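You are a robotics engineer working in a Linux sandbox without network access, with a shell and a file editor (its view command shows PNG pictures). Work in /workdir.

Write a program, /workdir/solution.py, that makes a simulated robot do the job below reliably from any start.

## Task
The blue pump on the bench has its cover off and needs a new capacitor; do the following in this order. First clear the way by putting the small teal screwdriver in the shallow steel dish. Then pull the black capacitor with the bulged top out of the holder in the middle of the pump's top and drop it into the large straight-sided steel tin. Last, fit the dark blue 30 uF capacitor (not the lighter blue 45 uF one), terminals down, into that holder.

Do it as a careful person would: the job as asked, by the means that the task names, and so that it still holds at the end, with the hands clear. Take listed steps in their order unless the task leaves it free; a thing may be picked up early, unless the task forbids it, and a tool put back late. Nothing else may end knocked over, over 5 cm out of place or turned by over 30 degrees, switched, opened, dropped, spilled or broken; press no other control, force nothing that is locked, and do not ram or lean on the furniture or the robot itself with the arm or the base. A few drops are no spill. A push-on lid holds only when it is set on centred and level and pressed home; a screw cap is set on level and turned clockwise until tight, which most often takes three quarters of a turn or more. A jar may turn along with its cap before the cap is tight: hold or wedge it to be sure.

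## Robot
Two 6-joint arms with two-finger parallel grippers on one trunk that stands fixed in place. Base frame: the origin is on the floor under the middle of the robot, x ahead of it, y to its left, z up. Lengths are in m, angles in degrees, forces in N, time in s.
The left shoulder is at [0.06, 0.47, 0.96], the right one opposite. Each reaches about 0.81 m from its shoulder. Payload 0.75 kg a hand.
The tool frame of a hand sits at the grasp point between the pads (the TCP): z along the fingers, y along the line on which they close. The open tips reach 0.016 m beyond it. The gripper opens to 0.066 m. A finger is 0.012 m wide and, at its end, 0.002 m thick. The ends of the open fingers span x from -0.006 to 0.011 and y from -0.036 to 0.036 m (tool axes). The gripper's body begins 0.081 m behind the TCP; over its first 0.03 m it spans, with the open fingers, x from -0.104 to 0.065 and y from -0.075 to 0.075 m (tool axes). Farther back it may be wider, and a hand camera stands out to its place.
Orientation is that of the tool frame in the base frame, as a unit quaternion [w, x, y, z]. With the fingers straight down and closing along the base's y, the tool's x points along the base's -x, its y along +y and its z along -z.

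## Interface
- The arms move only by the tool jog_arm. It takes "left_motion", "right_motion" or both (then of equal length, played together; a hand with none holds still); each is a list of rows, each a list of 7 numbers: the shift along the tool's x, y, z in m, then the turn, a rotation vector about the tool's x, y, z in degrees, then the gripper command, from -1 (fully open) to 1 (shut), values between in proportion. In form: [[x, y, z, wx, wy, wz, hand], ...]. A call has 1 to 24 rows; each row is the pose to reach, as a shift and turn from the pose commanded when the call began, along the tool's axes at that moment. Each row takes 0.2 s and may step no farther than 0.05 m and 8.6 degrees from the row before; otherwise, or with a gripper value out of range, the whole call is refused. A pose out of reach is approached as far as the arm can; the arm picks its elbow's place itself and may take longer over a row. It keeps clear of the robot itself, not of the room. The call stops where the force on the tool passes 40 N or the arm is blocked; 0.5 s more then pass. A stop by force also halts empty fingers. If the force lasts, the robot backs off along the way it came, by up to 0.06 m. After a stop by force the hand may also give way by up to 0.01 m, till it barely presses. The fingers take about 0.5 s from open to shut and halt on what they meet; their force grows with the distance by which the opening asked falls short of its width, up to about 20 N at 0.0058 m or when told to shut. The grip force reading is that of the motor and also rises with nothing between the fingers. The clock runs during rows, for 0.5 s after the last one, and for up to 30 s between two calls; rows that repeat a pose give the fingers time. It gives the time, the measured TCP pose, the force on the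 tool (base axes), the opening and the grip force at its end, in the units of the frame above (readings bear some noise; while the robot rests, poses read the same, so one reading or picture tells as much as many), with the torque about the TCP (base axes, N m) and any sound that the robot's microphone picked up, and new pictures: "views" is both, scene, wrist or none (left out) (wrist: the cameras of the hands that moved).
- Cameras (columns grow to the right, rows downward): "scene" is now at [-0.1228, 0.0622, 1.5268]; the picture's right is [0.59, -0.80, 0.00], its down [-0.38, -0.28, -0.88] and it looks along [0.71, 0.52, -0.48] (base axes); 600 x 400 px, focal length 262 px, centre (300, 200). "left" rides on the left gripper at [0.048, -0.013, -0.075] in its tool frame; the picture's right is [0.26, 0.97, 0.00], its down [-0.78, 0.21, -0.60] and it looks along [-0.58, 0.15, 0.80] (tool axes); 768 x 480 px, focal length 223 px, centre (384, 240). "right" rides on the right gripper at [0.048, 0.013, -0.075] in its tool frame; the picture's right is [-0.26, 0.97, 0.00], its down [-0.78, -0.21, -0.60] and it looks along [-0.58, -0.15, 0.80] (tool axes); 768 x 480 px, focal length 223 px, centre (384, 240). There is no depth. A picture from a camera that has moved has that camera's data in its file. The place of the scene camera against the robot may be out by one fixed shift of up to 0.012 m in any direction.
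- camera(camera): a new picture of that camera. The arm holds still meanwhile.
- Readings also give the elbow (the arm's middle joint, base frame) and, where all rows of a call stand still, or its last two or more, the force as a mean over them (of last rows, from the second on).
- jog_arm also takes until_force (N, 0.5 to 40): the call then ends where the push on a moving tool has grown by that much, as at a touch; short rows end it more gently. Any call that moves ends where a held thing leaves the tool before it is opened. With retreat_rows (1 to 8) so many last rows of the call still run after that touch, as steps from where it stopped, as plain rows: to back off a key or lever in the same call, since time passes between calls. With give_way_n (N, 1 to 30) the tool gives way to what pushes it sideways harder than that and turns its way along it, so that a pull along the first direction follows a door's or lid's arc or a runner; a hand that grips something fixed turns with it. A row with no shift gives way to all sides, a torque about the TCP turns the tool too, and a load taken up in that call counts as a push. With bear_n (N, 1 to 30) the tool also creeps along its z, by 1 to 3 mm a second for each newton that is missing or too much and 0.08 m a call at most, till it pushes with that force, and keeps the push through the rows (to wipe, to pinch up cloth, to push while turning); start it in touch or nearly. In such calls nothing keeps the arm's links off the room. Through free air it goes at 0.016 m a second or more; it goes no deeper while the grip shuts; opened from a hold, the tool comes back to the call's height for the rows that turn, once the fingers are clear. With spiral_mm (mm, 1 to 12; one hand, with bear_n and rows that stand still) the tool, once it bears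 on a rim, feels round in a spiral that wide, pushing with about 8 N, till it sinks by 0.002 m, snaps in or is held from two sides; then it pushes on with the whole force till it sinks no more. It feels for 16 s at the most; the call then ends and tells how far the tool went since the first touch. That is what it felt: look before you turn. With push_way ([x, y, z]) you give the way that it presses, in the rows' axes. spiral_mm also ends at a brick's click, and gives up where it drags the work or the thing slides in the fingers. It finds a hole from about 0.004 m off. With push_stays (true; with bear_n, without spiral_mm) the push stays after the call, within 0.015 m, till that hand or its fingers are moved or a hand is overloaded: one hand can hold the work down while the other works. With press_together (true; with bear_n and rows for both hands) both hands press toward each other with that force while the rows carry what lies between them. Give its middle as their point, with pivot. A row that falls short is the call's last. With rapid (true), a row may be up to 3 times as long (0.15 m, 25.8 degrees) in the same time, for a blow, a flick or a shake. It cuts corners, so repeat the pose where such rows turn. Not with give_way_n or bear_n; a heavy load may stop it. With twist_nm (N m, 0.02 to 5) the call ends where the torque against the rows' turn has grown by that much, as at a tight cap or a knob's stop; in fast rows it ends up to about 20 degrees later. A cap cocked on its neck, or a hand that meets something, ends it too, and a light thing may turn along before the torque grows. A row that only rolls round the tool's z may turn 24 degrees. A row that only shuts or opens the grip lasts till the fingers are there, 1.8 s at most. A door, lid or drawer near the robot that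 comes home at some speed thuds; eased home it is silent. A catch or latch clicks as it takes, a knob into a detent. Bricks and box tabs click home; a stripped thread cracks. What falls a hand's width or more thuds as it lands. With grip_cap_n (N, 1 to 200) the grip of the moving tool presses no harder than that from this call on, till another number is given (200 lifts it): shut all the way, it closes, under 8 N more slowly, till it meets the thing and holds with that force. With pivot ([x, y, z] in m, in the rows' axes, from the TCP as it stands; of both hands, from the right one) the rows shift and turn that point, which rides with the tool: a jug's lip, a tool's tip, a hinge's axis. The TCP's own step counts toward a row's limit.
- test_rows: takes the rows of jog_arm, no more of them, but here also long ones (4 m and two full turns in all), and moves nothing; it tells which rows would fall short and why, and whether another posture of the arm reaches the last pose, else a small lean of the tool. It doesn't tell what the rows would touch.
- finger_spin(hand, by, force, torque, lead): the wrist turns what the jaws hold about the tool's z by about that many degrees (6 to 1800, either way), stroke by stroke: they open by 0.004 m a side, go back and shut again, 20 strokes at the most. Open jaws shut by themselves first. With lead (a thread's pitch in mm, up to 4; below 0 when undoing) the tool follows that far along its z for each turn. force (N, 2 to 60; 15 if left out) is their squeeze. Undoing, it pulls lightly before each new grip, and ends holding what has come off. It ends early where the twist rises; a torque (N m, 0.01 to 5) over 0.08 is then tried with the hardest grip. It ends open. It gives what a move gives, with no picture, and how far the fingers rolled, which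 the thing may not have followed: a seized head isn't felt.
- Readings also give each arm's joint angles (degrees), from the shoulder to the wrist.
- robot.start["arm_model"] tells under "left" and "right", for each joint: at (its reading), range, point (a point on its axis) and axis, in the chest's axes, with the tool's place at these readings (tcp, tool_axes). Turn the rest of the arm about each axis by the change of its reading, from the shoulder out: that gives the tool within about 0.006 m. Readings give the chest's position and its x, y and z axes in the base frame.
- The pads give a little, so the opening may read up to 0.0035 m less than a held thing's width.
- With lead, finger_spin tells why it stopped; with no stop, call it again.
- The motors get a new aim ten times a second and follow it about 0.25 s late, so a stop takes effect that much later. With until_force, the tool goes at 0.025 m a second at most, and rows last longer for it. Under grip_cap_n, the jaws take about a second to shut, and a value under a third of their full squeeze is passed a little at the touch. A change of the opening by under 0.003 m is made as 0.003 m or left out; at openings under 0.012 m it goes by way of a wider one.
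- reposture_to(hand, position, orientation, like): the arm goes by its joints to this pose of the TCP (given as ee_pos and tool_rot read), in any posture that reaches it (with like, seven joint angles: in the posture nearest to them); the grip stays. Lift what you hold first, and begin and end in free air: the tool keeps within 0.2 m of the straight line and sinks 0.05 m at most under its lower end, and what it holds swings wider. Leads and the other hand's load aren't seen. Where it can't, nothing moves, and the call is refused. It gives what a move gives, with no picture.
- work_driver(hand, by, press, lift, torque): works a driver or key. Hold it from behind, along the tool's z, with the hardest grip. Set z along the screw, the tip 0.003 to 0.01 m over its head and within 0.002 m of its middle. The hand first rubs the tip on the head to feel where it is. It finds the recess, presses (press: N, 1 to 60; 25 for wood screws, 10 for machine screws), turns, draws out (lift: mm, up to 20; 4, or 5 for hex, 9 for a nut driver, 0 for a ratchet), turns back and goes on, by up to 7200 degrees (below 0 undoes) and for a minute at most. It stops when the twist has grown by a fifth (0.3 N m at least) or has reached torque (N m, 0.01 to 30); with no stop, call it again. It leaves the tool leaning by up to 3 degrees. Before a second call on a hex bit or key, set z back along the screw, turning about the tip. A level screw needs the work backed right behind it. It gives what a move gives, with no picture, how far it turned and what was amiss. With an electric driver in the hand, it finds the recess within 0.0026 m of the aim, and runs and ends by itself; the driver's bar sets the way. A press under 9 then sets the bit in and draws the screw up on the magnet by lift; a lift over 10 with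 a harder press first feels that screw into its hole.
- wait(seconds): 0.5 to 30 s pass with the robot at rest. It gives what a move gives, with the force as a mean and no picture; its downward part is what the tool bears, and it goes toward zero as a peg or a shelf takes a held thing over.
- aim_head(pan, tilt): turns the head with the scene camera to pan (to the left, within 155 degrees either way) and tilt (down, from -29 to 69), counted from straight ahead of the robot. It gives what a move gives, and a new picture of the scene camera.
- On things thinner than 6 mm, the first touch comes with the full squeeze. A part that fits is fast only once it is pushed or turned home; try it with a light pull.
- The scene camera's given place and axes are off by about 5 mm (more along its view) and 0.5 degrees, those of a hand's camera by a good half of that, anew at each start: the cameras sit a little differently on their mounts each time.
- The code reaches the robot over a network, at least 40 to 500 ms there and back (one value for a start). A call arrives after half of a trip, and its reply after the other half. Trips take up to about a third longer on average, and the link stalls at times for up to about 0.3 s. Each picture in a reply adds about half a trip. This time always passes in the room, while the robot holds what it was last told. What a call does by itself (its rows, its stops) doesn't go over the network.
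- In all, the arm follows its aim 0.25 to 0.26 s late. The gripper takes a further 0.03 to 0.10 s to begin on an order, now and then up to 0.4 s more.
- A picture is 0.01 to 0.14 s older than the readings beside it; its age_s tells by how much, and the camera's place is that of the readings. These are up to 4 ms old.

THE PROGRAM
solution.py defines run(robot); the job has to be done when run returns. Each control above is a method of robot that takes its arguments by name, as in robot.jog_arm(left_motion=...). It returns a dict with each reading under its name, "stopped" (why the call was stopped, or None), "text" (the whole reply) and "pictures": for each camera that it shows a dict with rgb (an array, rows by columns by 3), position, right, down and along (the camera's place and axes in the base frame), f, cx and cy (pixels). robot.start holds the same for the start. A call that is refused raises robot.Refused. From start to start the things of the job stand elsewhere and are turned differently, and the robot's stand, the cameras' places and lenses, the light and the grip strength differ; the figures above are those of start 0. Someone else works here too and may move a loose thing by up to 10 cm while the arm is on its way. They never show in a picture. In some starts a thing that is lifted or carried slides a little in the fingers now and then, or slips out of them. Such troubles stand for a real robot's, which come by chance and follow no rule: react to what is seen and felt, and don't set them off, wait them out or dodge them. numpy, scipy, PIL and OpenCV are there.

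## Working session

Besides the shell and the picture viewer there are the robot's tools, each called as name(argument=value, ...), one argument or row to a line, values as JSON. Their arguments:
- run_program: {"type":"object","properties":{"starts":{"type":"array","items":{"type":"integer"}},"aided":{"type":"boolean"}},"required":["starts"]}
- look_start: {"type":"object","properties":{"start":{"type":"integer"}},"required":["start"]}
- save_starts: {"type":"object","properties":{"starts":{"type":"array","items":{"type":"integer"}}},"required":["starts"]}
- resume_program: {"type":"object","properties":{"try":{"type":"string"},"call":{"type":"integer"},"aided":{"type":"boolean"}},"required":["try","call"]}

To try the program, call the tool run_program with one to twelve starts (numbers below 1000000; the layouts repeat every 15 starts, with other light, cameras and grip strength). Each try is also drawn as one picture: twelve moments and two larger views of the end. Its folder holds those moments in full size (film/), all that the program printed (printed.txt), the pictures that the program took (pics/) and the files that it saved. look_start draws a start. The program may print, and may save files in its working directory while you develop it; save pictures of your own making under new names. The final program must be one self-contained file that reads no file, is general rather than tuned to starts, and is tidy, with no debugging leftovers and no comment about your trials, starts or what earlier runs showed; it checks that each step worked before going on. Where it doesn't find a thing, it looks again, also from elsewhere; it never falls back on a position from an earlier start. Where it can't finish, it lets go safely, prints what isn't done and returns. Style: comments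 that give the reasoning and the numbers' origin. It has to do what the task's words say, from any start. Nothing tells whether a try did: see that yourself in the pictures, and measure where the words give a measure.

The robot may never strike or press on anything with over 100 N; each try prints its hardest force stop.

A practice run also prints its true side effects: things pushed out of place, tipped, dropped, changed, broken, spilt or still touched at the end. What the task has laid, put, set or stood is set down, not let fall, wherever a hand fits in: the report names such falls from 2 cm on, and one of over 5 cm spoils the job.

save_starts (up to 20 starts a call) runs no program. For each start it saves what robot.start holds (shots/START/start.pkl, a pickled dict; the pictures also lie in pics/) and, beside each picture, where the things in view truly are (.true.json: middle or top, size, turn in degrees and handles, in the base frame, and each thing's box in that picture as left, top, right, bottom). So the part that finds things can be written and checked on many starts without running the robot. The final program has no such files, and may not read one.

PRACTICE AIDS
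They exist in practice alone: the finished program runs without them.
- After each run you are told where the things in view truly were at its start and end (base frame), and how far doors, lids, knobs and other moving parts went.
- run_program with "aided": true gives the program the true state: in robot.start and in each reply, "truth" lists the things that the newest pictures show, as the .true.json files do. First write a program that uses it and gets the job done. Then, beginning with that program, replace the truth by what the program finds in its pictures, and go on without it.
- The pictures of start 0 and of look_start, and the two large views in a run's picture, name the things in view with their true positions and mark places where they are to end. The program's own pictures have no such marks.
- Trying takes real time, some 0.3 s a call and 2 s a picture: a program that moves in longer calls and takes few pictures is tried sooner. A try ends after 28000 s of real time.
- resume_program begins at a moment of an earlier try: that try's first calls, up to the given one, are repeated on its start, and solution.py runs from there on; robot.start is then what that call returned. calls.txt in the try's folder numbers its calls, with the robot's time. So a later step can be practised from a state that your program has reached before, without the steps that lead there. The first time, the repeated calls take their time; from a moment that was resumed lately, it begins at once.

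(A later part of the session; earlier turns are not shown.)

```bash
cd /workdir && sh dev/mk.sh && wc -l parts/*.py solution.py && cat parts/00_head.py parts/10_geom.py parts/20_arm.py
```

```text
    37 parts/00_head.py
    68 parts/10_geom.py
   254 parts/20_arm.py
   121 parts/30_plan.py
   191 parts/40_view.py
   369 parts/50_find.py
   154 parts/60_moves.py
   720 parts/70_job.py
  1928 solution.py
  3842 total
"""Clear the top of the blue pump, and swap its bulged capacitor for the 30 uF one.

The head camera finds the pump, the dish, the tin and the new capacitor roughly. As the hands lie
millimetres and degrees from where they are read, every grasp and every delivery is then measured
again in the picture of the hand that does it. Lengths are in metres and angles in radians.
"""
from contextlib import suppress
from copy import copy
from dataclasses import dataclass, field, replace
from functools import cache
from itertools import product

import cv2
import numpy as np
from scipy.ndimage import map_coordinates, uniform_filter1d
from scipy.sparse.csgraph import dijkstra
from scipy.spatial.transform import Rotation

DEG = np.pi / 180
UP = np.array([0.0, 0.0, 1.0])

# Sizes of the things, and heights above the floor as they stand on the bench. They were measured
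# by fitting circles to close pictures. No place or heading is assumed.
BENCH = 0.780
# The deck is the pump's brown top. A dark flange runs round it, a white ring round its holder.
DECK, DECK_R, FLANGE_R = 1.093, 0.0653, 0.0775
RING_R, HOLDER_DEPTH = 0.0231, 0.044
STUD_XY, STUD_R, STUD_RISE, LUG_R = 0.060, 0.004, 0.022, 0.016
PIPE_AT, PIPE_R, PIPE_TOP = 0.125, 0.026, 1.045
# Where the red lead lies on the deck, counted from the pump's back.
LEAD_AT = 115 * DEG
DISH_R, DISH_TOP, DISH_FLOOR_R, DISH_FLOOR = 0.075, 0.822, 0.0625, 0.792
TIN_R, TIN_TOP, TIN_FLOOR = 0.060, 0.870, 0.785
# Radii, and heights from the middle. A capacitor's sleeve begins 6.5 mm above the ends of its terminals.
HANDLE = ((0.0068, -0.0245), (0.0068, 0.0245))
SLEEVE = ((0.020, -0.0347), (0.020, 0.0412), (0.0175, 0.0437))
BULGED = ((0.020, -0.034), (0.020, 0.039), (0.018, 0.0435), (0.013, 0.047), (0.007, 0.049))


# ---------------------------------------------------------------- geometry

def unit(v):
    return v / np.linalg.norm(v, axis=-1, keepdims=True)


def turn(rotvec):
    return Rotation.from_rotvec(rotvec).as_matrix()


def turn_of(matrix):
    return Rotation.from_matrix(matrix).as_rotvec()


def about(angle, i, j):
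    """The rotation that turns axis i toward axis j; one for each of the angles."""
    R = np.zeros(np.shape(angle) + (3, 3)) + np.eye(3)
    R[..., i, i] = R[..., j, j] = np.cos(angle)
    R[..., j, i], R[..., i, j] = np.sin(angle), -np.sin(angle)
    return R


def about_y(angle):
    return about(angle, 2, 0)


def about_z(angle):
    return about(angle, 0, 1)


def aim(yaw, pitch):
    """Tool axes for fingers that point along yaw and dip by pitch, with the camera on top."""
    return about_z(yaw) @ about_y(np.pi / 2 + pitch) @ about_z(np.pi)


def tilt_to(axis, start=UP):
    """The shortest rotation that takes `start` to `axis`."""
    normal = np.cross(start, axis)
    return turn(normal / max(np.linalg.norm(normal), 1e-9) * np.arctan2(np.linalg.norm(normal), start @ axis))


def level(angle):
    return np.stack([np.cos(angle), np.sin(angle), np.zeros_like(angle)], -1)


def bearing(v):
    return np.arctan2(v[..., 1], v[..., 0])


def at_height(p, z):
    return np.array([p[0], p[1], z])


def beads(a, b, radius, count):
    """Spheres (x, y, z, r) strung from a to b."""
    return np.insert(np.linspace(a, b, count, axis=-2), 3, radius, -1)


def placed(spheres, p, R):
    """Spheres given in the frame (p, R), in the base frame."""
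    return np.insert(p[..., None, :] + spheres[:, :3] @ R.swapaxes(-1, -2), 3, spheres[:, 3], -1)


def apart(a, b):
    """Distance as seen from above."""
    return np.linalg.norm((a - b)[..., :2], axis=-1)


# ---------------------------------------------------------------- the arms

FULL_OPENING = 0.066


class Trouble(Exception):
    """A step did not go as planned; the job looks again and decides anew. A collision or a whole
    search in vain is `grave` by 1, and a step is given up once that adds up to more than 2."""

    def __init__(self, what, grave=0):
        super().__init__(what)
        self.grave = grave


class Arm:
    """Kinematics, shape and motion of one arm. A posture q is six joint angles in radians."""

    # Half the width of each joint's friction band: a command that turns round has to cross it
    # before the joint follows. Measured by stepping each joint to and fro, and set a little
    # low, as falling short is mended by the next small step while overshooting is not.
    PLAY = np.array([0.13, 0.92, 0.43, 0.12, 0.20, 0.08]) * DEG
    # How far each joint may truly stand from its reading, as fitted to pictures from many postures.
    OFFSETS = np.array([0.5, 0.5, 1.0, 3.0, 1.5, 2.5]) * DEG
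    JOINTS = [0, 1, 3, 4, 5, 6]
    # All joints but the last roll at rest: straight ahead, with the hand well above the pump's top.
    REST = np.array([0, -20, 90, 0, 70]) * DEG
    # With the elbow bent less than this, the joints' friction alone may read as the 40 N that stop a call.
    STRETCHED = 42 * DEG

    def __init__(self, robot, side):
        self.robot, self.side = robot, side
        model = robot.start["arm_model"][side]
        points = np.array(model["point"])
        self.shoulder = points[1] + robot.start["chest position"]
        self.upper = np.linalg.norm(points[3] - points[1])
        self.fore = np.linalg.norm(points[5] - points[3])
        self.wrist = np.linalg.norm(model["tcp"] - points[5])
        # The elbow sits 0.06 m ahead of the 0.3 m upper arm's line.
        self.crank = np.arctan2(0.06, 0.3)
        roll = np.sign(model["axis"][0][2])
        self.signs = np.array([roll, 1, 1, roll, 1, roll])
        # Elbow and wrist always keep some bend: straight, they would not follow a planned path.
        self.limits = (np.array(model["range"])[self.JOINTS] + [3, -3]) * DEG
        self.limits[[2, 4], 0] = self.crank + 12 * DEG, 10 * DEG
        # The state of the calibration, and how unsure it is: the joints' offsets, the pump's place.
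        self.offsets, self.landmark = np.zeros(6), np.zeros(2)
        self.doubt = np.diag(np.r_[self.OFFSETS, 1, 1] ** 2)
        self.play = np.zeros(6)
        self.opening = FULL_OPENING
        self.read(robot.start)
        # The camera's place in tool axes; what each of its pictures tells of that, and of its colour cast.
        self.eye = (robot.start["pictures"][side]["position"] - self.read_p) @ self.read_R
        self.eyes, self.casts = [], []

    def read(self, reply):
        w, x, y, z = reply[self.side + "_tool_rot"]
        self.width = reply[self.side + "_gripper_width"]
        self.shut = self.width < 0.0015
        self.q = np.array(reply[self.side + "_joint angles"])[self.JOINTS] * self.signs * DEG
        self.read_p = np.array(reply[self.side + "_ee_pos"])
        self.read_R = Rotation.from_quat([x, y, z, w]).as_matrix()
        # The pose reading is finer than the joint readings, except near a straight wrist.
        finer = self.postures(self.read_p, self.read_R) + self.offsets
        if np.abs(finer - self.q).max() < 2 * DEG:
            self.q = finer
        self.p, self.R = self.pose(self.q)

    def calibrate(self, at, axis, height, noise):
        """A step of a Kalman filter for the joints' offsets. An upright thing at a known height
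        was seen `at` a place and with an `axis` in tool axes. `noise` is how far its place may be
        from the pump's, and how unsure its height and its tilt are."""
        def miss(state):
            p, R = self.frames(self.q + state[:6])[2:]
            return np.r_[p + R @ at - [*state[6:], height], (R @ axis)[:2]]

        state = np.r_[self.offsets, self.landmark]
        slopes = np.array([miss(state + step) - miss(state) for step in 1e-5 * np.eye(8)]).T / 1e-5
        # Play and sag change the offsets a little all the time. Seen 3 cm off, the pump has moved.
        moved = noise[0] < 0.03 < np.linalg.norm(miss(state)[:2])
        self.doubt += np.diag(np.r_[0.07 * self.OFFSETS, moved, moved] ** 2)
        spread = slopes @ self.doubt @ slopes.T + np.diag(np.repeat(noise, (2, 1, 2)) ** 2)
        gain = self.doubt @ slopes.T @ np.linalg.inv(spread)
        self.offsets, self.landmark = np.split(state - gain @ miss(state), [6])
        self.doubt -= gain @ slopes @ self.doubt
        self.p, self.R = self.pose(self.q)

    # -- kinematics

    def frames(self, q):
        """Elbow, wrist, TCP and tool axes, as they would be read."""
        q = np.moveaxis(q, -1, 0)
        base = about_z(q[0])
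        elbow = self.shoulder + (base @ about_y(q[1] + self.crank))[..., 2] * self.upper
        fore = base @ about_y(q[1] + q[2])
        wrist = elbow + fore[..., 2] * self.fore
        R = fore @ about_z(q[3]) @ about_y(q[4]) @ about_z(q[5])
        return elbow, wrist, wrist + R[..., 2] * self.wrist, R

    def pose(self, q):
        """TCP and tool axes, as they truly are."""
        return self.frames(q + self.offsets)[2:]

    def postures(self, p, R):
        """The elbow-up posture for each of the poses; NaN where one is out of reach."""
        w = p - R[..., 2] * self.wrist - self.shoulder
        d = np.clip(np.linalg.norm(w, axis=-1), 0.05, self.upper + self.fore - 1e-6)
        lean = np.arctan2(np.hypot(w[..., 0], w[..., 1]), w[..., 2])
        unequal = self.upper ** 2 - self.fore ** 2
        upper = lean - np.arccos((d * d + unequal) / (2 * self.upper * d)) - self.crank
        fore = lean + np.arccos((d * d - unequal) / (2 * self.fore * d))
        M = about_y(-fore) @ about_z(-bearing(w)) @ R
        q = np.stack([bearing(w), upper, fore - upper, bearing(M[..., 2]),
                      np.arccos(np.clip(M[..., 2, 2], -1, 1)), np.arctan2(M[..., 2, 1], -M[..., 2, 0])], -1)
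        q -= self.offsets
        return np.where(((q > self.limits[:, 0]) & (q < self.limits[:, 1])).all(-1, keepdims=True), q, np.nan)

    def solve(self, p, R):
        q = self.postures(p, R)
        return None if np.isnan(q[0]) else q

    def at_rest(self):
        return np.abs(self.q - self.rest())[:3].max() < 6 * DEG

    def rest(self):
        return np.r_[self.REST, self.q[5]]

    def strain(self, q):
        """0 in an easy posture, rising to 1 for each joint that nears a limit. The elbow gets there
        as soon as the arm is stretched."""
        room = np.minimum(q - self.limits[:, 0], self.limits[:, 1] - q)
        return np.maximum(1 - room / (np.array([10, 10, 35, 20, 25, 15]) * DEG), 0) ** 2 @ [1, 1, 4.5, 1, 1, 1]

    # -- shape

    def fingers(self, opening, count=6):
        """Spheres that cover the fingers, in tool axes (outlines taken from side views of them)."""
        parts = []
        for side in (1, -1):
            for t in np.linspace(0, 1, count):
                r = 0.003 + 0.009 * t
                y, z = side * (opening / 2 + r + 0.005 * t), 0.013 - 0.068 * t
                parts.append(beads([0.007 + 0.006 * t, y, z], [-0.019 * t, y, z], r, 2))
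        return np.vstack(parts)

    def blockers(self):
        """The fingers and their knuckles, as far as they block the hand's own camera."""
        knuckles = [beads([x, y * (self.width / 2 + 0.013), z], [x + 0.002, y * (self.width / 2 + 0.033), z - 0.004], 0.009, 3)
                    for y in (1, -1) for x, z in ((0.017, -0.042), (0.018, -0.056))]
        return placed(np.vstack([self.fingers(self.width, 9), *knuckles]) + [0, 0, 0, 0.003], self.p, self.R)

    def hand(self, opening):
        """The fingers, the camera on top, their rail, the body, and the bracket underneath."""
        cube = 0.014 * self.signs[0]
        return np.vstack([self.fingers(opening, 9),
                          beads([0.053, cube, -0.082], [0.02, cube, -0.086], 0.012, 3),
                          beads([-0.004, -opening / 2 - 0.01, -0.074], [-0.004, opening / 2 + 0.01, -0.074], 0.02, 2),
                          beads([-0.015, -0.058, -0.097], [-0.015, 0.058, -0.097], 0.018, 7),
                          beads([0.007, -0.058, -0.097], [0.007, 0.058, -0.097], 0.018, 7),
                          beads([-0.01, 0, -0.12], [-0.01, 0, -0.19], 0.036, 3),
                          beads([-0.055, 0, -0.128], [-0.082, 0, -0.12], 0.032, 2)])

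    def body(self, q, shape):
        """Spheres given in tool axes, followed by those of the forearm, in the base frame."""
        elbow, wrist, p, R = self.frames(q + self.offsets)
        return np.concatenate([placed(shape, p, R), beads(elbow, wrist, 0.035, 8)], -2)

    # -- motion

    def follow(self, path, speed=0.04):
        """Play a path of postures, with at most `speed` metres and 6 degrees a row."""
        knots, goals = [self.q] + list(path), []
        for a, b in zip(knots, knots[1:]):
            probe = [self.pose(q) for q in np.linspace(a, b, 5)]
            span = max(max(np.linalg.norm(p1 - p0) / speed, np.linalg.norm(turn_of(R1 @ R0.T)) / (6 * DEG))
                       for (p0, R0), (p1, R1) in zip(probe, probe[1:]))
            goals += list(np.linspace(a, b, int(max(4 * span, np.abs(b - a).max() / (9 * DEG))) + 2)[1:])
        for first in range(0, len(goals), 18):
            self.send(goals[first:first + 18])

    def send(self, goals, **options):
        """One call. Each joint's command leads by its friction band in the way that it turns."""
        start = previous = self.q
        p0, R0 = self.frames(start + self.play)[2:]
        grip = float(np.clip(1 - 2 * self.opening / FULL_OPENING, -1, 1))
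        play, rows, last = self.play.copy(), [], np.zeros(6)
        for q in goals:
            turning = np.abs(q - previous) > 0.03 * DEG
            play[turning] = (np.sign(q - previous) * self.PLAY)[turning]
            previous = np.where(turning, q, previous)
            p, R = self.frames(q + play)[2:]
            row = np.r_[R0.T @ (p - p0), turn_of(R0.T @ R) / DEG]
            # The interface takes 0.05 m and 8.6 degrees a row.
            parts = int(max(np.linalg.norm((row - last)[:3]) / 0.049, np.linalg.norm((row - last)[3:]) / 8.3)) + 1
            rows += [[*map(float, step), grip] for step in np.linspace(last, row, parts + 1)[1:]]
            last = row
        try:
            reply = self.robot.jog_arm(**{self.side + "_motion": rows[:24]}, **options)
        except self.robot.Refused as refusal:
            raise Trouble(f"a move was refused: {refusal}") from refusal
        self.read(reply)
        followed = (np.abs(self.q - start) > 0.25 * DEG) & (play * (self.q - start) > 0)
        self.play = np.where(followed, play, np.clip(play + goals[-1] - self.q, -self.PLAY, self.PLAY))
        if reply["stopped"]:
            self.play[:] = 0
            raise Trouble(f"the {self.side} arm was {reply['stopped']}",
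                          grave=(not self.shut) * (1 if self.q[2] > self.STRETCHED else 0.25))

    def slide(self, p, R=None, speed=0.012):
        """Take the TCP straight to a pose near by."""
        p0, R0 = self.p, self.R
        swing = np.zeros(3) if R is None else turn_of(R @ R0.T)
        count = int(max(np.linalg.norm(p - p0) / 0.012, np.linalg.norm(swing) / (4 * DEG))) + 1
        path = [self.solve(p0 + s * (p - p0), turn(s * swing) @ R0) for s in np.arange(1, count + 1) / count]
        if any(q is None for q in path) or np.abs(np.diff([self.q, *path], axis=0)).max() > 40 * DEG:
            raise Trouble("a pose is out of reach")
        self.follow(path, speed)

    def settle(self, p, R, within=0.0015):
        """Slide to a pose, and again until the reading is there. False if the hand twice fails to
        move: then it has met something, and each further try would only press harder."""
        stalls = 0
        for _ in range(5):
            start, gap = self.p, np.linalg.norm(self.p - p)
            if stalls == 2 or gap < within and np.linalg.norm(turn_of(R @ self.R.T)) < 1.2 * DEG:
                break
            self.slide(p, R)
            stalls += np.linalg.norm(self.p - start) < 0.25 * gap
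        return stalls < 2

    def nudge(self, point, axis, goal):
        """Take a point that rides with the tool a few millimetres to `goal`, keeping `axis` about
        upright. A joint with a wide friction band lands badly when it turns round, so the others
        stand in for it: half a millimetre off counts like two degrees of lean."""
        def miss(q):
            p, R = self.pose(q)
            return np.r_[(p + R @ point - goal) / 0.0005, (R @ axis)[:2] / (2 * DEG)]

        slopes = np.array([miss(self.q + step) - miss(self.q) for step in 1e-4 * np.eye(6)]).T / 1e-4
        weights = np.full(6, 1 / (10 * DEG))
        for _ in range(3):
            step = np.linalg.solve(slopes.T @ slopes + np.diag(weights ** 2), -slopes.T @ miss(self.q))
            weights = np.where(step * self.play < 0.5 * self.PLAY * np.abs(step), (self.PLAY / (0.45 * DEG)) ** 3 / DEG, weights)
        step = np.where(np.abs(step) > 0.15 * self.PLAY, step, 0)
        self.send([self.q + step / 2, self.q + step])

    def press(self, seconds, force):
        """Creep straight down until the hand bears on something with that force."""
        self.send([self.q] * int(seconds / 0.2), bear_n=force, push_way=[float(v) for v in -UP @ self.read_R])

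    def grip(self, opening):
        self.opening = opening
        self.send([self.q] * 4)
```

```bash
cd /workdir && cat parts/30_plan.py parts/40_view.py
```

```text
# ---------------------------------------------------------------- keeping clear

def post(at, radius, top, foot=0.0, hollow=False):
    """An upright cylinder; a hollow one is only its wall."""
    return [at[0], at[1], radius, top, foot, float(hollow)]


def pump_posts(deck, yaw):
    """The motor, its foot, four lugs with their studs, and the outlet with its flange."""
    posts = [post(deck, FLANGE_R, deck[2]), post(deck, 0.093, 0.90)]
    for k in range(4):
        stud = deck + level(yaw + (k + 0.5) * np.pi / 2) * STUD_XY * 2 ** 0.5
        posts += [post(stud, LUG_R, deck[2] - 0.002, deck[2] - 0.03), post(stud, STUD_R, deck[2] + STUD_RISE, deck[2])]
    pipe = deck + level(yaw + np.pi / 2) * PIPE_AT
    return posts + [post(pipe, PIPE_R, PIPE_TOP), post(pipe, 0.048, 0.94)]


def over_table(at):
    """The robot's own table, with 4 cm to spare."""
    return (at[..., 0] < 0.21) & (np.abs(at[..., 1]) < 0.67)


@dataclass
class Room:
    """What there is to keep clear of. Along the bench, `side` points left and `back` away from the
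    robot. Only the stretch from `right` to `left`, and no farther back than `depth`, is taken to be
    free; elsewhere the arm stays above the tallest things there, 1.07 m at the sides and 0.95 m behind.
    The vessels reach forward to `front`, and the bench ends within 0.04 m of that."""
    posts: np.ndarray
    back: np.ndarray
    side: np.ndarray
    right: float
    left: float
    front: float
    depth: float

    def within(self, at):
        """How far points lie inside the free stretch, along the bench."""
        return np.minimum(at @ self.side - self.right, self.left - at @ self.side)

    def on_bench(self, at, margin=0.0):
        return self.within(at) > margin and at @ self.back > self.front - 0.04 + margin

    def from_posts(self, at):
        px, py, radius, top, foot, hollow = self.posts.T
        x, y, z = np.moveaxis(at[..., None], -2, 0)
        side = np.sqrt((x - px) ** 2 + (y - py) ** 2) - radius
        side, over = np.where(hollow > 0, np.abs(side), side), np.maximum(z - top, foot - z)
        outside = np.sqrt(np.maximum(side, 0) ** 2 + np.maximum(over, 0) ** 2)
        return (outside + np.minimum(np.maximum(side, over), 0)).min(-1)

    def clearances(self, spheres):
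        """The distance of each sphere from the posts, the bench, what is not known on it, and the
        robot's own table."""
        at, z = spheres[..., :3], spheres[..., 2]
        beside = np.maximum(self.within(at), self.front - 0.04 - at @ self.back)
        unknown = np.minimum(np.maximum(beside, z - 1.08), np.maximum(self.depth - at @ self.back, z - 0.96))
        return np.min([self.from_posts(at), unknown, z - np.where(over_table(at), 0.85, BENCH)], 0) - spheres[..., 3]


# Roughly how far a radian of each joint takes the hand; the roll counts as it swings the load.
SWEEP = np.array([0.5, 0.5, 0.35, 0.1, 0.2, 0.08])


def route(arm, goal, room, shape, loaded):
    """A path of postures to `goal` that keeps 3.5 cm clear, or near its ends as much as they do.
    A load stays over the bench, so that it is not lost should it fall. The path is first sought
    by way of stations above and behind both ends, then among scattered ones."""
    def gap(q):
        return room.clearances(arm.body(q, shape)).min(-1)

    ends = np.array([arm.q, goal])
    end_gaps, end_depths = gap(ends), arm.pose(ends)[0] @ room.back
    stations = []
    for q in ends:
        p, R = arm.pose(q)
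        stations.append(np.r_[q[0], arm.REST[1:3], q[3], max(q[4], 45 * DEG), q[5]])
        for up in np.array([0, 0.03, 0.06, 0.12, 0.22, 0.32])[:, None] * UP:
            stations += [arm.solve(p + up + way, R) for way in (0, -0.06 * R[:, 2], -0.13 * level(q[0]),
                                                                0.06 * room.back, -0.06 * room.side)]
    stations = np.array([q for q in stations if q is not None])
    random = np.random.default_rng(0)
    for growth, slack in ((0.15, 0.01), (0.15, 0.01), (0.1, 0.02), (0.1, 0.04), (0.05, 0.08), (0.0, 1)):
        def free(q):
            # The margin grows with the distance from a tight end, as does the arm's straying.
            away = np.linalg.norm((q[:, None] - ends) * SWEEP, axis=-1)
            wanted = np.minimum((end_gaps + growth * away).min(1), 0.038) - 0.004
            front = np.minimum((end_depths + growth * away).min(1), room.front + 0.12) - slack if loaded else -np.inf
            return (gap(q) > wanted) & (arm.pose(q)[0] @ room.back > front)

        stations[:, 2] = np.maximum(stations[:, 2], min(arm.STRETCHED, *ends[:, 2]))
        way = shortest_way(np.vstack([ends, stations[free(stations)]]), free)
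        if way is not None:
            return way
        scatter = random.normal(size=(40, 6)) * np.array([10, 15, 15, 10, 15, 15]) * DEG
        stations = np.vstack([stations, np.clip(random.choice(stations, 40) + scatter, *arm.limits.T)])
    raise Trouble("there is no free way for the arm")


def shortest_way(nodes, free):
    """From the first posture to the second. A link is only tested once a shortest way uses it."""
    lengths = np.linalg.norm((nodes[:, None] - nodes) * SWEEP, axis=-1) + 0.02
    tested = set()
    for _ in range(800):
        distance, before = dijkstra(lengths, indices=1, return_predecessors=True)
        if np.isinf(distance[0]):
            break
        way = [0]
        while way[-1] != 1:
            way.append(before[way[-1]])
        for a, b in zip(way, way[1:]):
            between = np.linspace(nodes[a], nodes[b], int(lengths[a, b] / 0.012) + 3)[1:-1]
            if (a, b) not in tested and not free(between).all():
                lengths[a, b] = lengths[b, a] = np.inf
                break
            tested.add((a, b))
        else:
            return nodes[way[1:]]
    return None


# ---------------------------------------------------------------- pictures

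class View:
    """One picture with its camera, and the spheres that are known to block its sight."""

    def __init__(self, picture, blockers=(), arm=None):
        self.eye = np.array(picture["position"], float)
        self.axes = np.array([picture["right"], picture["down"], picture["along"]], float)
        self.f, self.middle = picture["f"], np.array([picture["cx"], picture["cy"]])
        self.rgb = cv2.GaussianBlur(np.asarray(picture["rgb"], np.float32), (0, 0), 0.7)
        self.arm = arm
        if arm:
            self.mount = self.axes @ arm.read_R
            self.ride()
            # The grey fingers fill most of the lowest rows, and so give the camera's colour cast
            # away. Other things show between them and are mirrored in them, hence the medians.
            low = self.rgb[-70:].reshape(-1, 3) + 1
            grey = low[low.sum(1) <= np.percentile(low.sum(1), 70)]
            arm.casts.append(np.median(grey / grey.mean(1, keepdims=True), 0))
            self.rgb /= np.median(arm.casts, 0)
        r, g, b = self.rgb.transpose(2, 0, 1)
        # Ratios to the brightness take out shading; the 30 keeps noise in dark parts small.
        total = r + g + b + 30
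        self.light = np.log(total)
        self.red = (r - b) / total
        self.blue, self.dark = -self.red, -self.light
        self.teal = (g - r) / total
        # Blur would shift the edge of a ratio toward the darker side, and this one has to be exact.
        self.navy = (b - g) / total.mean()
        self.pixels = np.stack(np.meshgrid(np.arange(r.shape[1]), np.arange(r.shape[0])), -1) + 0.5
        self.clear = np.pad(np.ones((r.shape[0] - 6, r.shape[1] - 6), np.uint8), 3)
        self.hide(blockers)
        # The black sleeve shines as bright as the wood, but is known by its slate tone: (blue - green)
        # is 0.02 of its brightness, against -0.02 on wood and tin, 0 on steel and 0.06 on paint and rag.
        tone, green = cv2.GaussianBlur(np.dstack([(b - g) / total, self.teal]), (0, 0), 1).transpose(2, 0, 1)
        glare = np.maximum(self.light - np.percentile(self.light, 75) + 0.3, 0)
        off = np.max([0.02 - tone, tone - 0.045, 2 * green - 0.064, -1.3 * green - 0.018], 0).clip(0) + 0.008 * glare
        self.slate = np.maximum(1 - off / 0.035, 0)
        self.soot = self.slate + 0.5 * self.dark

    def hide(self, spheres):
        """Leave out all that the given spheres cover."""
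        rays = self.rays(self.pixels[1::2, 1::2])
        free = np.ones(rays.shape[:2], bool)
        for *centre, radius in spheres:
            offset = centre - self.eye
            free &= rays @ offset < np.sqrt(max(offset @ offset - radius ** 2, 0))
        self.clear = self.clear & cv2.resize(free.astype(np.uint8), self.clear.shape[::-1])

    def mask(self, pixels):
        """The convex hull of pixels."""
        hull = cv2.convexHull(np.clip(pixels - 0.5, -2000, 2000).astype(np.float32))
        return cv2.fillConvexPoly(np.zeros_like(self.clear), np.rint(hull * 16).astype(np.int32), 1, shift=4)

    def behind(self, points):
        """The mask of all that lies behind the hull of points."""
        points = points[(points - self.eye) @ self.axes[2] > 0.01]
        return self.mask(self.project(points)) if len(points) else np.zeros_like(self.clear)

    def cover(self, points, hole=np.zeros((0, 3))):
        """Leave that out, save for what shows through the hole."""
        self.clear = self.clear & (1 - self.behind(points) | self.behind(hole))

    def ride(self):
        """Put a hand's camera where that hand is now taken to be."""
        self.eye, self.axes = self.arm.p + self.arm.R @ self.arm.eye, self.mount @ self.arm.R.T

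    def project(self, points):
        seen = (points - self.eye) @ self.axes.T
        return seen[..., :2] / np.maximum(seen[..., 2:], 1e-4) * self.f + self.middle

    def rays(self, pixels):
        flat = (pixels - self.middle) / self.f
        return unit(np.concatenate([flat, np.ones_like(flat[..., :1])], -1) @ self.axes)

    def on_level(self, pixels, z):
        rays = self.rays(pixels)
        return self.eye + rays * (z - self.eye[2]) / np.minimum(rays[..., 2:], -0.05)

    def sample(self, image, points):
        """The image's values where points of the room appear."""
        at = self.project(points) - 0.5
        return map_coordinates(image, [at[..., 1], at[..., 0]], order=1, mode="nearest")

    def shows(self, points):
        return self.sample(self.clear, points) > 0


@dataclass
class Pose:
    """Place of a round thing: a point on its axis, and the axis."""
    at: np.ndarray
    axis: np.ndarray
    fit: float = 0.0

    @property
    def lies(self):
        return bool(abs(self.axis[2]) < 0.7)

    @property
    def fallen(self):
        """It lies, or stands on its head."""
        return bool(self.axis[2] < 0.7)


@dataclass
class Edge:
    """Points on an outline, the outline's direction there, and what marks it in a picture:
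    a step down by `contrast` on the way out, or a bright line."""
    points: np.ndarray
    tangents: np.ndarray
    inside: np.ndarray
    image: np.ndarray
    contrast: float
    line: bool = False


def across(axis, hint=(0.3, 0.5, 0.8)):
    a = unit(hint - axis * (axis @ hint))
    return a, np.cross(axis, a)


def circle(at, axis, radius, count=72):
    """Points and tangents."""
    a, b = across(axis)
    angle = np.arange(count)[:, None] * 2 * np.pi / count
    out = np.cos(angle) * a + np.sin(angle) * b
    return at + radius * out, np.cross(axis, out)


def snap(view, pose, edges_of, reaches, sway):
    """Move a pose until its edges lie on the picture's. Each round looks `reach` pixels to both
    sides of every edge point and solves for a shift and a tilt by robust least squares; `sway`
    is the tilt (radians) that counts like one pixel of misfit. fit is the share of points met."""
    at, axis, fit = pose.at, pose.axis, 0.0
    for reach in reaches:
        rows, gaps, weights, count = [], [], [], 0
        for edge in edges_of(at, axis):
            seen = view.shows(edge.points)
            points, sight = edge.points[seen], edge.points[seen] - view.eye
            out = unit(np.cross(edge.tangents[seen], sight))
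            out *= np.sign(((points - edge.inside) * out).sum(1, keepdims=True))
            pixel = np.linalg.norm(sight, axis=1, keepdims=True) / view.f
            steps = np.arange(-reach - 3, reach + 3.01, 0.5)
            profile = view.sample(edge.image, points[:, None] + (out * pixel)[:, None] * steps[:, None])
            if edge.line:
                signal = profile[:, 5:-5] - (profile[:, :-10] + profile[:, 10:]) / 2
            else:
                signal = profile[:, 3:-7] - profile[:, 7:-3]
            best = signal[:, 1:-1].argmax(1) + 1
            low, top, high = (signal[np.arange(len(best)), best + k] for k in (-1, 0, 1))
            gaps.append(steps[best + 5] + np.clip((high - low) / (4 * (2 * top - low - high) + 1e-9), -0.25, 0.25))
            weights.append(np.clip(top / edge.contrast, 0, 1) ** 2 * (top >= np.maximum(low, high)))
            rows.append(np.c_[out, np.cross(points - at, out)] / pixel)
            count += len(points)
        if count < 12:
            return Pose(pose.at, pose.axis, 0.0)
        rows, gaps, weights = np.vstack(rows), np.concatenate(gaps), np.concatenate(weights)
        stiff = np.diag([1 / 0.02 ** 2] * 3 + [1 / sway ** 2] * 3)
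        back = np.r_[pose.at - at, np.cross(axis, pose.axis)]
        step = np.zeros(6)
        for spread in np.geomspace(reach, max(reach / 6, 0.6), 6):
            w = weights / (1 + ((gaps - rows @ step) / spread) ** 2) ** 2
            step = np.linalg.solve(rows.T @ (rows * w[:, None]) + stiff, rows.T @ (w * gaps) + stiff @ back)
        fit = (weights * (np.abs(gaps - rows @ step) < 1.5)).sum() / count
        at, axis = at + step[:3], turn(step[3:]) @ axis
    return Pose(at, axis, fit)


# The corners of a finger's outline in tool axes, with y counted from its pad; fitted to pictures.
FINGER = np.array([[0.0145, 0.0172, -0.017], [0.0088, 0, 0.016], [-0.0013, 0, 0.016], [-0.0197, 0.005, -0.035]])


def locate_camera(view, arm):
    """A hand's camera sits up to 7 mm off its given place, enough to miss the screwdriver by. The
    outlines of the open fingers tell where it is to half a millimetre. Fits that have caught
    their shading instead meet under 0.6 of the points."""
    def edges(at, _):
        for side in (1, -1):
            corners = at + (FINGER + [0, arm.width / 2, 0]) * [1, side, 1] @ arm.R.T
            for a, b, count in zip(corners, corners[1:], (16, 4, 16)):
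                points = np.linspace(a, b, count + 2)[1:-1]
                yield Edge(points, np.tile(b - a, (count, 1)), corners.mean(0), view.dark, 0.25)

    if arm.width > 0.055:
        tcp = snap(view, Pose(arm.p, arm.R[:, 2]), edges, (20, 14, 8, 4, 2), 0.01 * DEG)
        if tcp.fit > 0.7:
            arm.eyes.append((view.eye - tcp.at) @ arm.R)
            arm.eye = np.median(arm.eyes, 0)
```

```bash
cd /workdir && cat parts/50_find.py
```

```text
# ---------------------------------------------------------------- finding round things

@dataclass(frozen=True)
class Ring:
    """A circle on a thing, `rise` above its top face, and what marks it in a picture."""
    radius: float
    rise: float
    image: str
    contrast: float
    line: bool = False


# Contrasts are about half of what these edges show in a dim, hazy picture.
DECK_RINGS = (Ring(DECK_R, 0.0, "red", 0.04), Ring(FLANGE_R, 0.0, "blue", 0.04),
              Ring(RING_R, 0.001, "light", 0.2, line=True))
DISH_RINGS = (Ring(DISH_R - 0.002, 0.0, "light", 0.06, line=True), Ring(DISH_R - 0.0015, 0.0, "blue", 0.015),
              Ring(DISH_FLOOR_R, -0.036, "light", 0.1))
TIN_RINGS = (Ring(TIN_R - 0.001, 0.0, "light", 0.1, line=True),)
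# From afar the tin's thin rim is faint, and the dark wall inside it has to help.
FAR_TIN_RINGS = (Ring(TIN_R - 0.001, 0.0, "light", 0.05, line=True), Ring(TIN_R - 0.005, 0.0, "dark", 0.2))


def level_grid(around, half, cell):
    t = np.arange(-half, half + cell / 2, cell)
    return around + np.stack([*np.meshgrid(t, t, indexing="ij"), np.zeros((len(t), len(t)))], -1)


def ring_votes(view, ring, grid, cell, margin):
    """For each inner cell of a level grid: the share of the ring round it that is marked in
    the picture, and the share that is in sight."""
    flat = view.sample(getattr(view, ring.image), grid + ring.rise * UP) / ring.contrast
    seen = view.shows(grid + ring.rise * UP)
    count = len(grid) - 2 * margin
    votes, sight = np.zeros((2, count, count))

    def shifted(image, way, extra):
        i, j = np.rint(way[:2] * (ring.radius / cell + extra)).astype(int) + margin
        return image[i:i + count, j:j + count]

    ways = level(np.arange(48) * 2 * np.pi / 48)
    for way in ways:
        inner, on, outer = (shifted(flat, way, extra) for extra in (-2, 0, 2))
        signal = on - np.maximum(inner, outer) if ring.line else inner - outer
        votes += np.clip(signal, -0.5, 1) * shifted(seen, way, 0)
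        sight += shifted(seen, way, 0)
    return votes / len(ways), sight / len(ways)


def find_rings(view, rings, around, half, lifts=(0.0,), allowed=None):
    """The best place for an upright round thing within `half` of `around`, at any of the given
    changes of height. Its fit is the vote, less for a thing that is partly hidden."""
    cell = max(np.linalg.norm(around - view.eye) / view.f, 0.0015)
    margin = int(max(ring.radius for ring in rings) / cell) + 4
    grid = level_grid(around, half + margin * cell, cell)
    inner = grid[margin:-margin, margin:-margin]
    free = True if allowed is None else allowed(inner)
    best = Pose(around, UP, 0.0)
    for lift in lifts:
        votes, sight = np.mean([ring_votes(view, ring, grid + lift * UP, cell, margin) for ring in rings], 0)
        score = votes / np.sqrt(np.maximum(sight, 0.3)) * free
        peak = np.unravel_index(score.argmax(), score.shape)
        if score[peak] > best.fit:
            best = Pose(inner[peak] + lift * UP, UP, score[peak])
    return best


def snap_rings(view, rings, guesses, sway):
    """The best fit of a round thing from any of the guesses."""
    def edges(at, axis):
        return [Edge(*circle(at + ring.rise * axis, axis, ring.radius), at + ring.rise * axis,
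                     getattr(view, ring.image), ring.contrast, ring.line) for ring in rings]
    return max((snap(view, pose, edges, (8, 6, 4, 3, 2), sway) for pose in guesses), key=lambda pose: pose.fit)


def find_pump(view, allowed):
    """The pump from afar: where a column of its size is steel blue, and the air round it is not."""
    r, g, b = view.rgb.transpose(2, 0, 1)
    steel = (view.blue > np.median(view.blue) + 0.08) & (b - g < 0.62 * (b - r)) & (b - r < 0.55 * b)
    steel = cv2.blur(steel.astype(np.float32), (3, 3))
    grid = level_grid(np.zeros(3), 1.3, 0.01)
    side = unit(np.cross(grid - view.eye, UP))

    def share(offsets, heights):
        return np.mean([view.sample(steel, grid + x * side + z * UP) for x in offsets for z in heights], 0)

    body = np.linspace(BENCH, DECK - 0.05, 10)
    score = (share(np.linspace(-0.06, 0.06, 5), body) - 0.6 * share((-0.11, 0.11), body)
             - 0.4 * share((-0.04, 0, 0.04), (BENCH - 0.13, BENCH - 0.1, DECK, DECK + 0.03)))
    peak = np.unravel_index((score * allowed(grid)).argmax(), score.shape)
    return Pose(at_height(grid[peak], DECK), UP, score[peak])


def pump_yaw(view, deck):
    """The way that the pump is turned, by the red lead on its deck; None if that is hidden."""
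    r, g, b = view.rgb.transpose(2, 0, 1)
    points = deck + 0.004 * UP + level(np.arange(360) * DEG) * np.linspace(0.031, 0.043, 5)[:, None, None]
    redness, seen = view.sample((r - g) / (r + g + b + 30), points), view.shows(points)
    if seen.mean() < 0.5:
        return None
    lead = uniform_filter1d(((redness - np.median(redness[seen])) * seen).mean(0), 5, mode="wrap")
    return lead.argmax() * DEG - LEAD_AT if lead.max() > 0.035 else None


def bare(view, spot):
    """Whether the bench round a spot has the warm tone of the wood near by, as far as it shows."""
    points = level_grid(spot, 0.15, 0.005).reshape(-1, 3)
    points = points[view.shows(points)]
    tone = view.sample(view.red, points)
    odd = np.abs(tone - np.percentile(tone, 65))[apart(points, spot) < 0.045] > 0.06
    return odd.sum() <= 0.2 * len(odd)


# ---------------------------------------------------------------- finding the loose things

def navy(view):
    """(blue - green) / (blue - red) is 0.70 to 0.85 on the 30 uF sleeve and 0.5 to 0.65 on the 45 uF one."""
    r, g, b = view.rgb.transpose(2, 0, 1)
    return (b - g > 0.66 * (b - r)) & (b - g > 0.22 * b + 6)


def teal(view):
    """The same ratio is 0.2 to 0.35 on the screwdriver's handle, and 0.5 on the pump's paint."""
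    r, g, b = view.rgb.transpose(2, 0, 1)
    return (b - g < 0.42 * (b - r)) & (view.teal > 0.055) & (b > 0.9 * g)


def black(view):
    """Glare on steel can have the same tone, but it is brighter than the bench."""
    return (view.slate > 0.6) & (view.light < np.percentile(view.light, 75))


@dataclass(eq=False)
class Vessel:
    """`at` is the middle of its rim; `doubts` are places where a close look did not find it."""
    name: str
    rings: tuple
    far_rings: tuple
    radius: float
    top: float
    floor: float
    at: np.ndarray = None
    doubts: list = field(default_factory=list)


@dataclass(eq=False)
class Thing:
    """A loose thing. Its body is a cylinder; its pose is that cylinder's middle, with the axis toward
    a capacitor's top or the screwdriver's blade. `profile` lists radii and heights of its coloured
    part. It is best gripped with the fingers dipping by `pitch`; `last` is where it left them."""
    name: str
    radius: float
    half: float
    profile: tuple
    colour: callable
    image: str
    contrast: float
    pitch: float
    vessel: Vessel = None
    blade: float = 0.0
    pose: Pose = None
    last: np.ndarray = None
    doubts: list = field(default_factory=list)

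    def opening(self, tight=False):
        """Some 10 mm to spare on each side, or 4 mm where it is tight."""
        return 2 * self.radius + (0.008 if tight else 0.018 if self.blade else 0.021)

    def spheres(self, at, axis):
        end = (self.half - self.radius) * axis
        body = beads(at - end, at + end, self.radius, 5)
        if not self.blade:
            return body
        return np.vstack([body, beads(at + end, at + (self.half + self.blade) * axis, 0.0025, 8)[2:]])

    def height(self, axis):
        """How far its middle is above its lowest point."""
        rise = axis[..., 2]
        return np.maximum(self.half * np.abs(rise) + self.radius * np.sqrt(np.maximum(1 - rise ** 2, 0)),
                          -(self.half + self.blade) * rise)

    def resting(self, spot, axis):
        """Its pose when it rests on the level of `spot`, with its middle right above that."""
        return Pose(spot + self.height(axis) * UP, axis)


def outline(view, thing, at, axis):
    """Points and tangents, evenly spread on the silhouette of a thing's coloured part."""
    points = np.vstack([circle(at + height * axis, axis, radius, 60)[0] for radius, height in thing.profile])
    pixels = np.clip(view.project(points), -2000, 2000).astype(np.float32)
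    corners = cv2.convexHull(pixels, returnPoints=False).ravel()
    after = np.roll(corners, -1)
    lengths = np.linalg.norm(pixels[after] - pixels[corners], axis=1) + 1e-3
    index, share = np.divmod(np.interp(np.arange(0.5, 90) / 90 * lengths.sum(), np.r_[0, lengths.cumsum()],
                                       np.arange(len(corners) + 1)), 1)
    start, end = points[corners[index.astype(int)]], points[after[index.astype(int)]]
    return start + share[:, None] * (end - start), end - start


def hull_of(thing, pose, floor, spare=0.001):
    """Points that enclose a thing down to `floor`."""
    profile = [*thing.profile, (0.002, thing.half + thing.blade)]
    points = np.vstack([circle(pose.at + height * pose.axis, pose.axis, radius + spare)[0] for radius, height in profile])
    return np.maximum(points, [-np.inf, -np.inf, floor])


def overlap(view, thing, pose, mask):
    """Intersection over union of a mask and a thing's silhouette, where they are in sight."""
    shape = view.mask(view.project(outline(view, thing, pose.at, pose.axis)[0]))
    return (shape & mask & view.clear).sum() / max(((shape | mask) & view.clear).sum(), 0.6 * shape.sum(), 1)


def patches(view, thing, around):
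    """Masks of the patches of a thing's colour that are large enough to be it, with print and
    glare filled in. As a patch may run into a fainter neighbour, its stronger part is offered too."""
    scale = view.f / np.linalg.norm(around - view.eye)
    gap, least = int(0.12 * thing.radius * scale) * 2 + 1, max(0.2 * (thing.radius * scale) ** 2 * np.pi, 5)

    def parts(mask):
        mask = cv2.morphologyEx(mask & view.clear, cv2.MORPH_CLOSE, np.ones((gap, gap), np.uint8))
        count, labels, stats, _ = cv2.connectedComponentsWithStats(mask)
        return [labels == k for k in range(1, count) if stats[k, 4] >= least]

    strength, whole = getattr(view, thing.image), parts(thing.colour(view))
    cores = [core for part in whole for core in parts(part & (strength > np.percentile(strength[part], (10, 90)).mean()))]
    return [view.mask(view.pixels[part]) for part in whole + cores]


def find_thing(view, thing, around, half):
    """Poses, best first, in which the thing would look like a patch within `half` of `around`
    if it stood or lay on that level. Which end of a lying thing is which is left open."""
    def match(mask, middle, axis):
        height = around[2] + thing.height(axis)
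        # The near end looms larger, so the silhouette's middle is not the thing's.
        shape = cv2.moments(view.project(outline(view, thing, view.on_level(middle, height), axis)[0]).astype(np.float32))
        at = view.on_level(2 * middle - np.array([shape["m10"], shape["m01"]]) / (shape["m00"] + 1e-9), height)
        return Pose(at, axis, overlap(view, thing, Pose(at, axis), mask))

    found = []
    for mask in patches(view, thing, around):
        middle = view.pixels[mask > 0].mean(0)
        if apart(view.on_level(middle, around[2] + thing.radius), around) < half:
            heading = max(np.arange(6) * 30 * DEG, key=lambda heading: match(mask, middle, level(heading)).fit)
            found.append(max((match(mask, middle, axis) for axis in level(heading + np.arange(-16, 17, 4) * DEG)),
                             key=lambda pose: pose.fit))
            found += [] if thing.blade else [match(mask, middle, UP)]
    return sorted(found, key=lambda pose: -pose.fit)


def stands_out(view, thing, at, axis):
    """How much more of the black capacitor's tone there is just inside its outline than just outside."""
    def mean(offsets, least):
        points = at + np.array(offsets)
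        seen = view.shows(points)
        return (view.sample(view.slate, points) * seen).sum(0) / np.maximum(seen.sum(0), least * len(offsets))

    sight = unit(at - view.eye)
    side = unit(np.cross(axis, sight))
    fore, side = np.cross(sight, side), thing.radius * side
    end = thing.half * axis + thing.radius * np.abs(sight @ axis)[..., None] * fore
    along = np.linspace(-0.85, 0.85, 5) * thing.half
    inside = [t * axis + s * side for t in along for s in (-0.8, 0, 0.8)] + [way * (end - 0.006 * fore) for way in (1, -1)]
    outside = [t * axis + s * side for t in along for s in (-1.25, 1.25)]
    outside += [way * (end + 0.007 * fore) + s * side for way in (1, -1) for s in (-0.5, 0.5)]
    return mean(inside, 0.75) - mean(outside, 0.1)


def find_black(view, thing, around, half):
    """As find_thing, for the black capacitor. Print and gloss break its patch up, and steel runs
    into it, so every place and heading is tried."""
    grid = level_grid(around, half, 0.004).reshape(-1, 3)
    grid = grid[(view.sample(view.slate * view.clear, grid + 0.03 * UP) > 0.5) & (apart(grid, view.eye) < 0.35)]
    found = []
    for axes in (UP[None], level(np.arange(18) * 10 * DEG)):
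        scores = np.array([stands_out(view, thing, grid + thing.height(axis) * UP, axis) for axis in axes])
        while scores.max(initial=0) > 0.3:
            k, cell = np.unravel_index(scores.argmax(), scores.shape)
            found.append(Pose(grid[cell] + thing.height(axes[k]) * UP, axes[k], scores[k, cell]))
            scores[:, apart(grid, grid[cell]) < 0.04] = 0
    return found


def snap_thing(view, thing, guesses, sway, floor=0.0):
    """The best fit of a capacitor's outline from any of the guesses. Below `floor` it is hidden."""
    def edges(at, axis):
        points, tangents = outline(view, thing, at, axis)
        shown = points[:, 2] > floor
        return [Edge(points[shown], tangents[shown], at, getattr(view, thing.image), thing.contrast)]
    return max((snap(view, pose, edges, (10, 6, 3, 2), sway) for pose in guesses), key=lambda pose: pose.fit)


def fit_capacitor(view, thing, guesses):
    """Good fits near the guesses; as a neighbour may have spoilt those, each is also tried 1 cm
    to all sides. The 45 uF one has much the same outline and is navy in its shade, but a quarter
    or more of it is a greener blue that the 30 uF one never shows."""
    poses = [snap_thing(view, thing, [Pose(guess.at + shift, guess.axis)], 2 * DEG)
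             for guess in guesses for shift in level_grid(np.zeros(3), 0.01, 0.01).reshape(-1, 3)]
    r, g, b = view.rgb.transpose(2, 0, 1)
    colour, azure = thing.colour(view), g - r > 0.29 * b

    def sound(pose):
        points = outline(view, thing, pose.at, pose.axis)[0]
        shape = view.mask(view.project(points)) & view.clear > 0
        return view.shows(points).mean() > 0.6 and azure[shape].mean() < 0.12 < colour[shape].mean()
    return [pose for pose in poses if pose.fit > 0.6 and sound(pose)]


def fit_held(view, thing, guesses):
    """The 30 uF capacitor in the hand. Seen from its top, its print and its bevel can catch the
    outline, which then leaves blue outside. So the free end is also tried swung by 8 degrees to all
    sides, and each hundredth more of blue inside counts like six hundredths more of the edges met.
    Along its axis all of these look alike, so they have to be plainly better."""
    def inside(pose):
        return view.behind(hull_of(thing, pose, 0.0, 0.0)) & view.clear

    def merit(pose):
        return pose.fit + 6 * (blue * inside(pose)).sum() / area

    best = snap_thing(view, thing, guesses, 2 * DEG)
    best = top_way(view, best, best.axis)
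    blue = cv2.morphologyEx(np.clip(view.navy / 0.03 - 2, -1, 1), cv2.MORPH_CLOSE, np.ones((7, 7)))
    area = max(inside(best).sum(), 1)
    for _ in range(3 * ((view.eye - best.at) @ best.axis > thing.half)):
        held = (view.arm.p - best.at) @ best.axis
        swung = max((snap_thing(view, thing, [Pose(best.at - held * way, unit(best.axis + way))], 2 * DEG)
                     for way in circle(0, best.axis, 0.14, 6)[0]), key=merit)
        if merit(swung) < merit(best) + 0.04:
            break
        best = swung
    return best


def fit_black(view, thing, guesses):
    """Fits near the guesses, with either end as the top; edges and tone count alike. Where it
    rests, its shadow is as dark as itself, so the edges are taken from both as well."""
    sooty = replace(thing, image="soot", contrast=0.3)
    poses = [snap_thing(view, sooty, [Pose(guess.at, way * guess.axis)], 2 * DEG)
             for guess in guesses for way in (1, -1)[:1 + guess.lies]]
    return [Pose(pose.at, pose.axis, (pose.fit + stands_out(view, thing, pose.at, pose.axis)) / 2) for pose in poses]


def top_way(view, pose, likely):
    """The 30 uF capacitor's pose with the axis turned to its top. That face is blue, with a tone of
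    0.24 or more. The other has rings of brass, and as the outline may have left it out, they are
    sought up to 9 mm beyond. Where neither shows plainly, from the side or for glare, the axis
    takes the `likely` way."""
    (_, low), _, (_, high) = SLEEVE
    middle = pose.at + (low + high) / 2 * pose.axis
    near = pose.axis * np.sign((view.eye - middle) @ pose.axis)
    face = middle + (high - low) / 2 * near
    rings = np.vstack([circle(face + out * near, near, radius, 24)[0]
                       for out, radius in product((-0.003, 0.003, 0.009), (0.002, 0.009, 0.011))])
    if view.shows(rings).mean() > 0.7 and unit(view.eye - face) @ near > 0.35:
        r, g, b = (view.sample(view.rgb[..., k], rings[view.shows(rings)]) for k in range(3))
        brass, blue = np.array([np.minimum(r, 1.3 * g) - b, b - r]) / (r + g + b + 30)
        likely = -near if np.mean(brass > 0.12) > 0.1 else near if np.median(blue) > 0.2 else likely
    axis = near if near @ likely > 0 else -near
    return Pose(middle - (low + high) / 2 * axis, axis, pose.fit)


def blade_way(view, pose):
    """The axis of a lying screwdriver, turned to the blade: on that side the handle has its waist,
    and so about 40 % less of its colour."""
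    along, beside = np.linspace(0.008, 0.02, 9)[:, None, None], np.linspace(-0.008, 0.008, 17)[:, None]

    def colour(way):
        return np.maximum(view.sample(view.teal, pose.at + along * way + beside * np.cross(UP, way)), 0).sum()
    return min(pose.axis, -pose.axis, key=colour)
```

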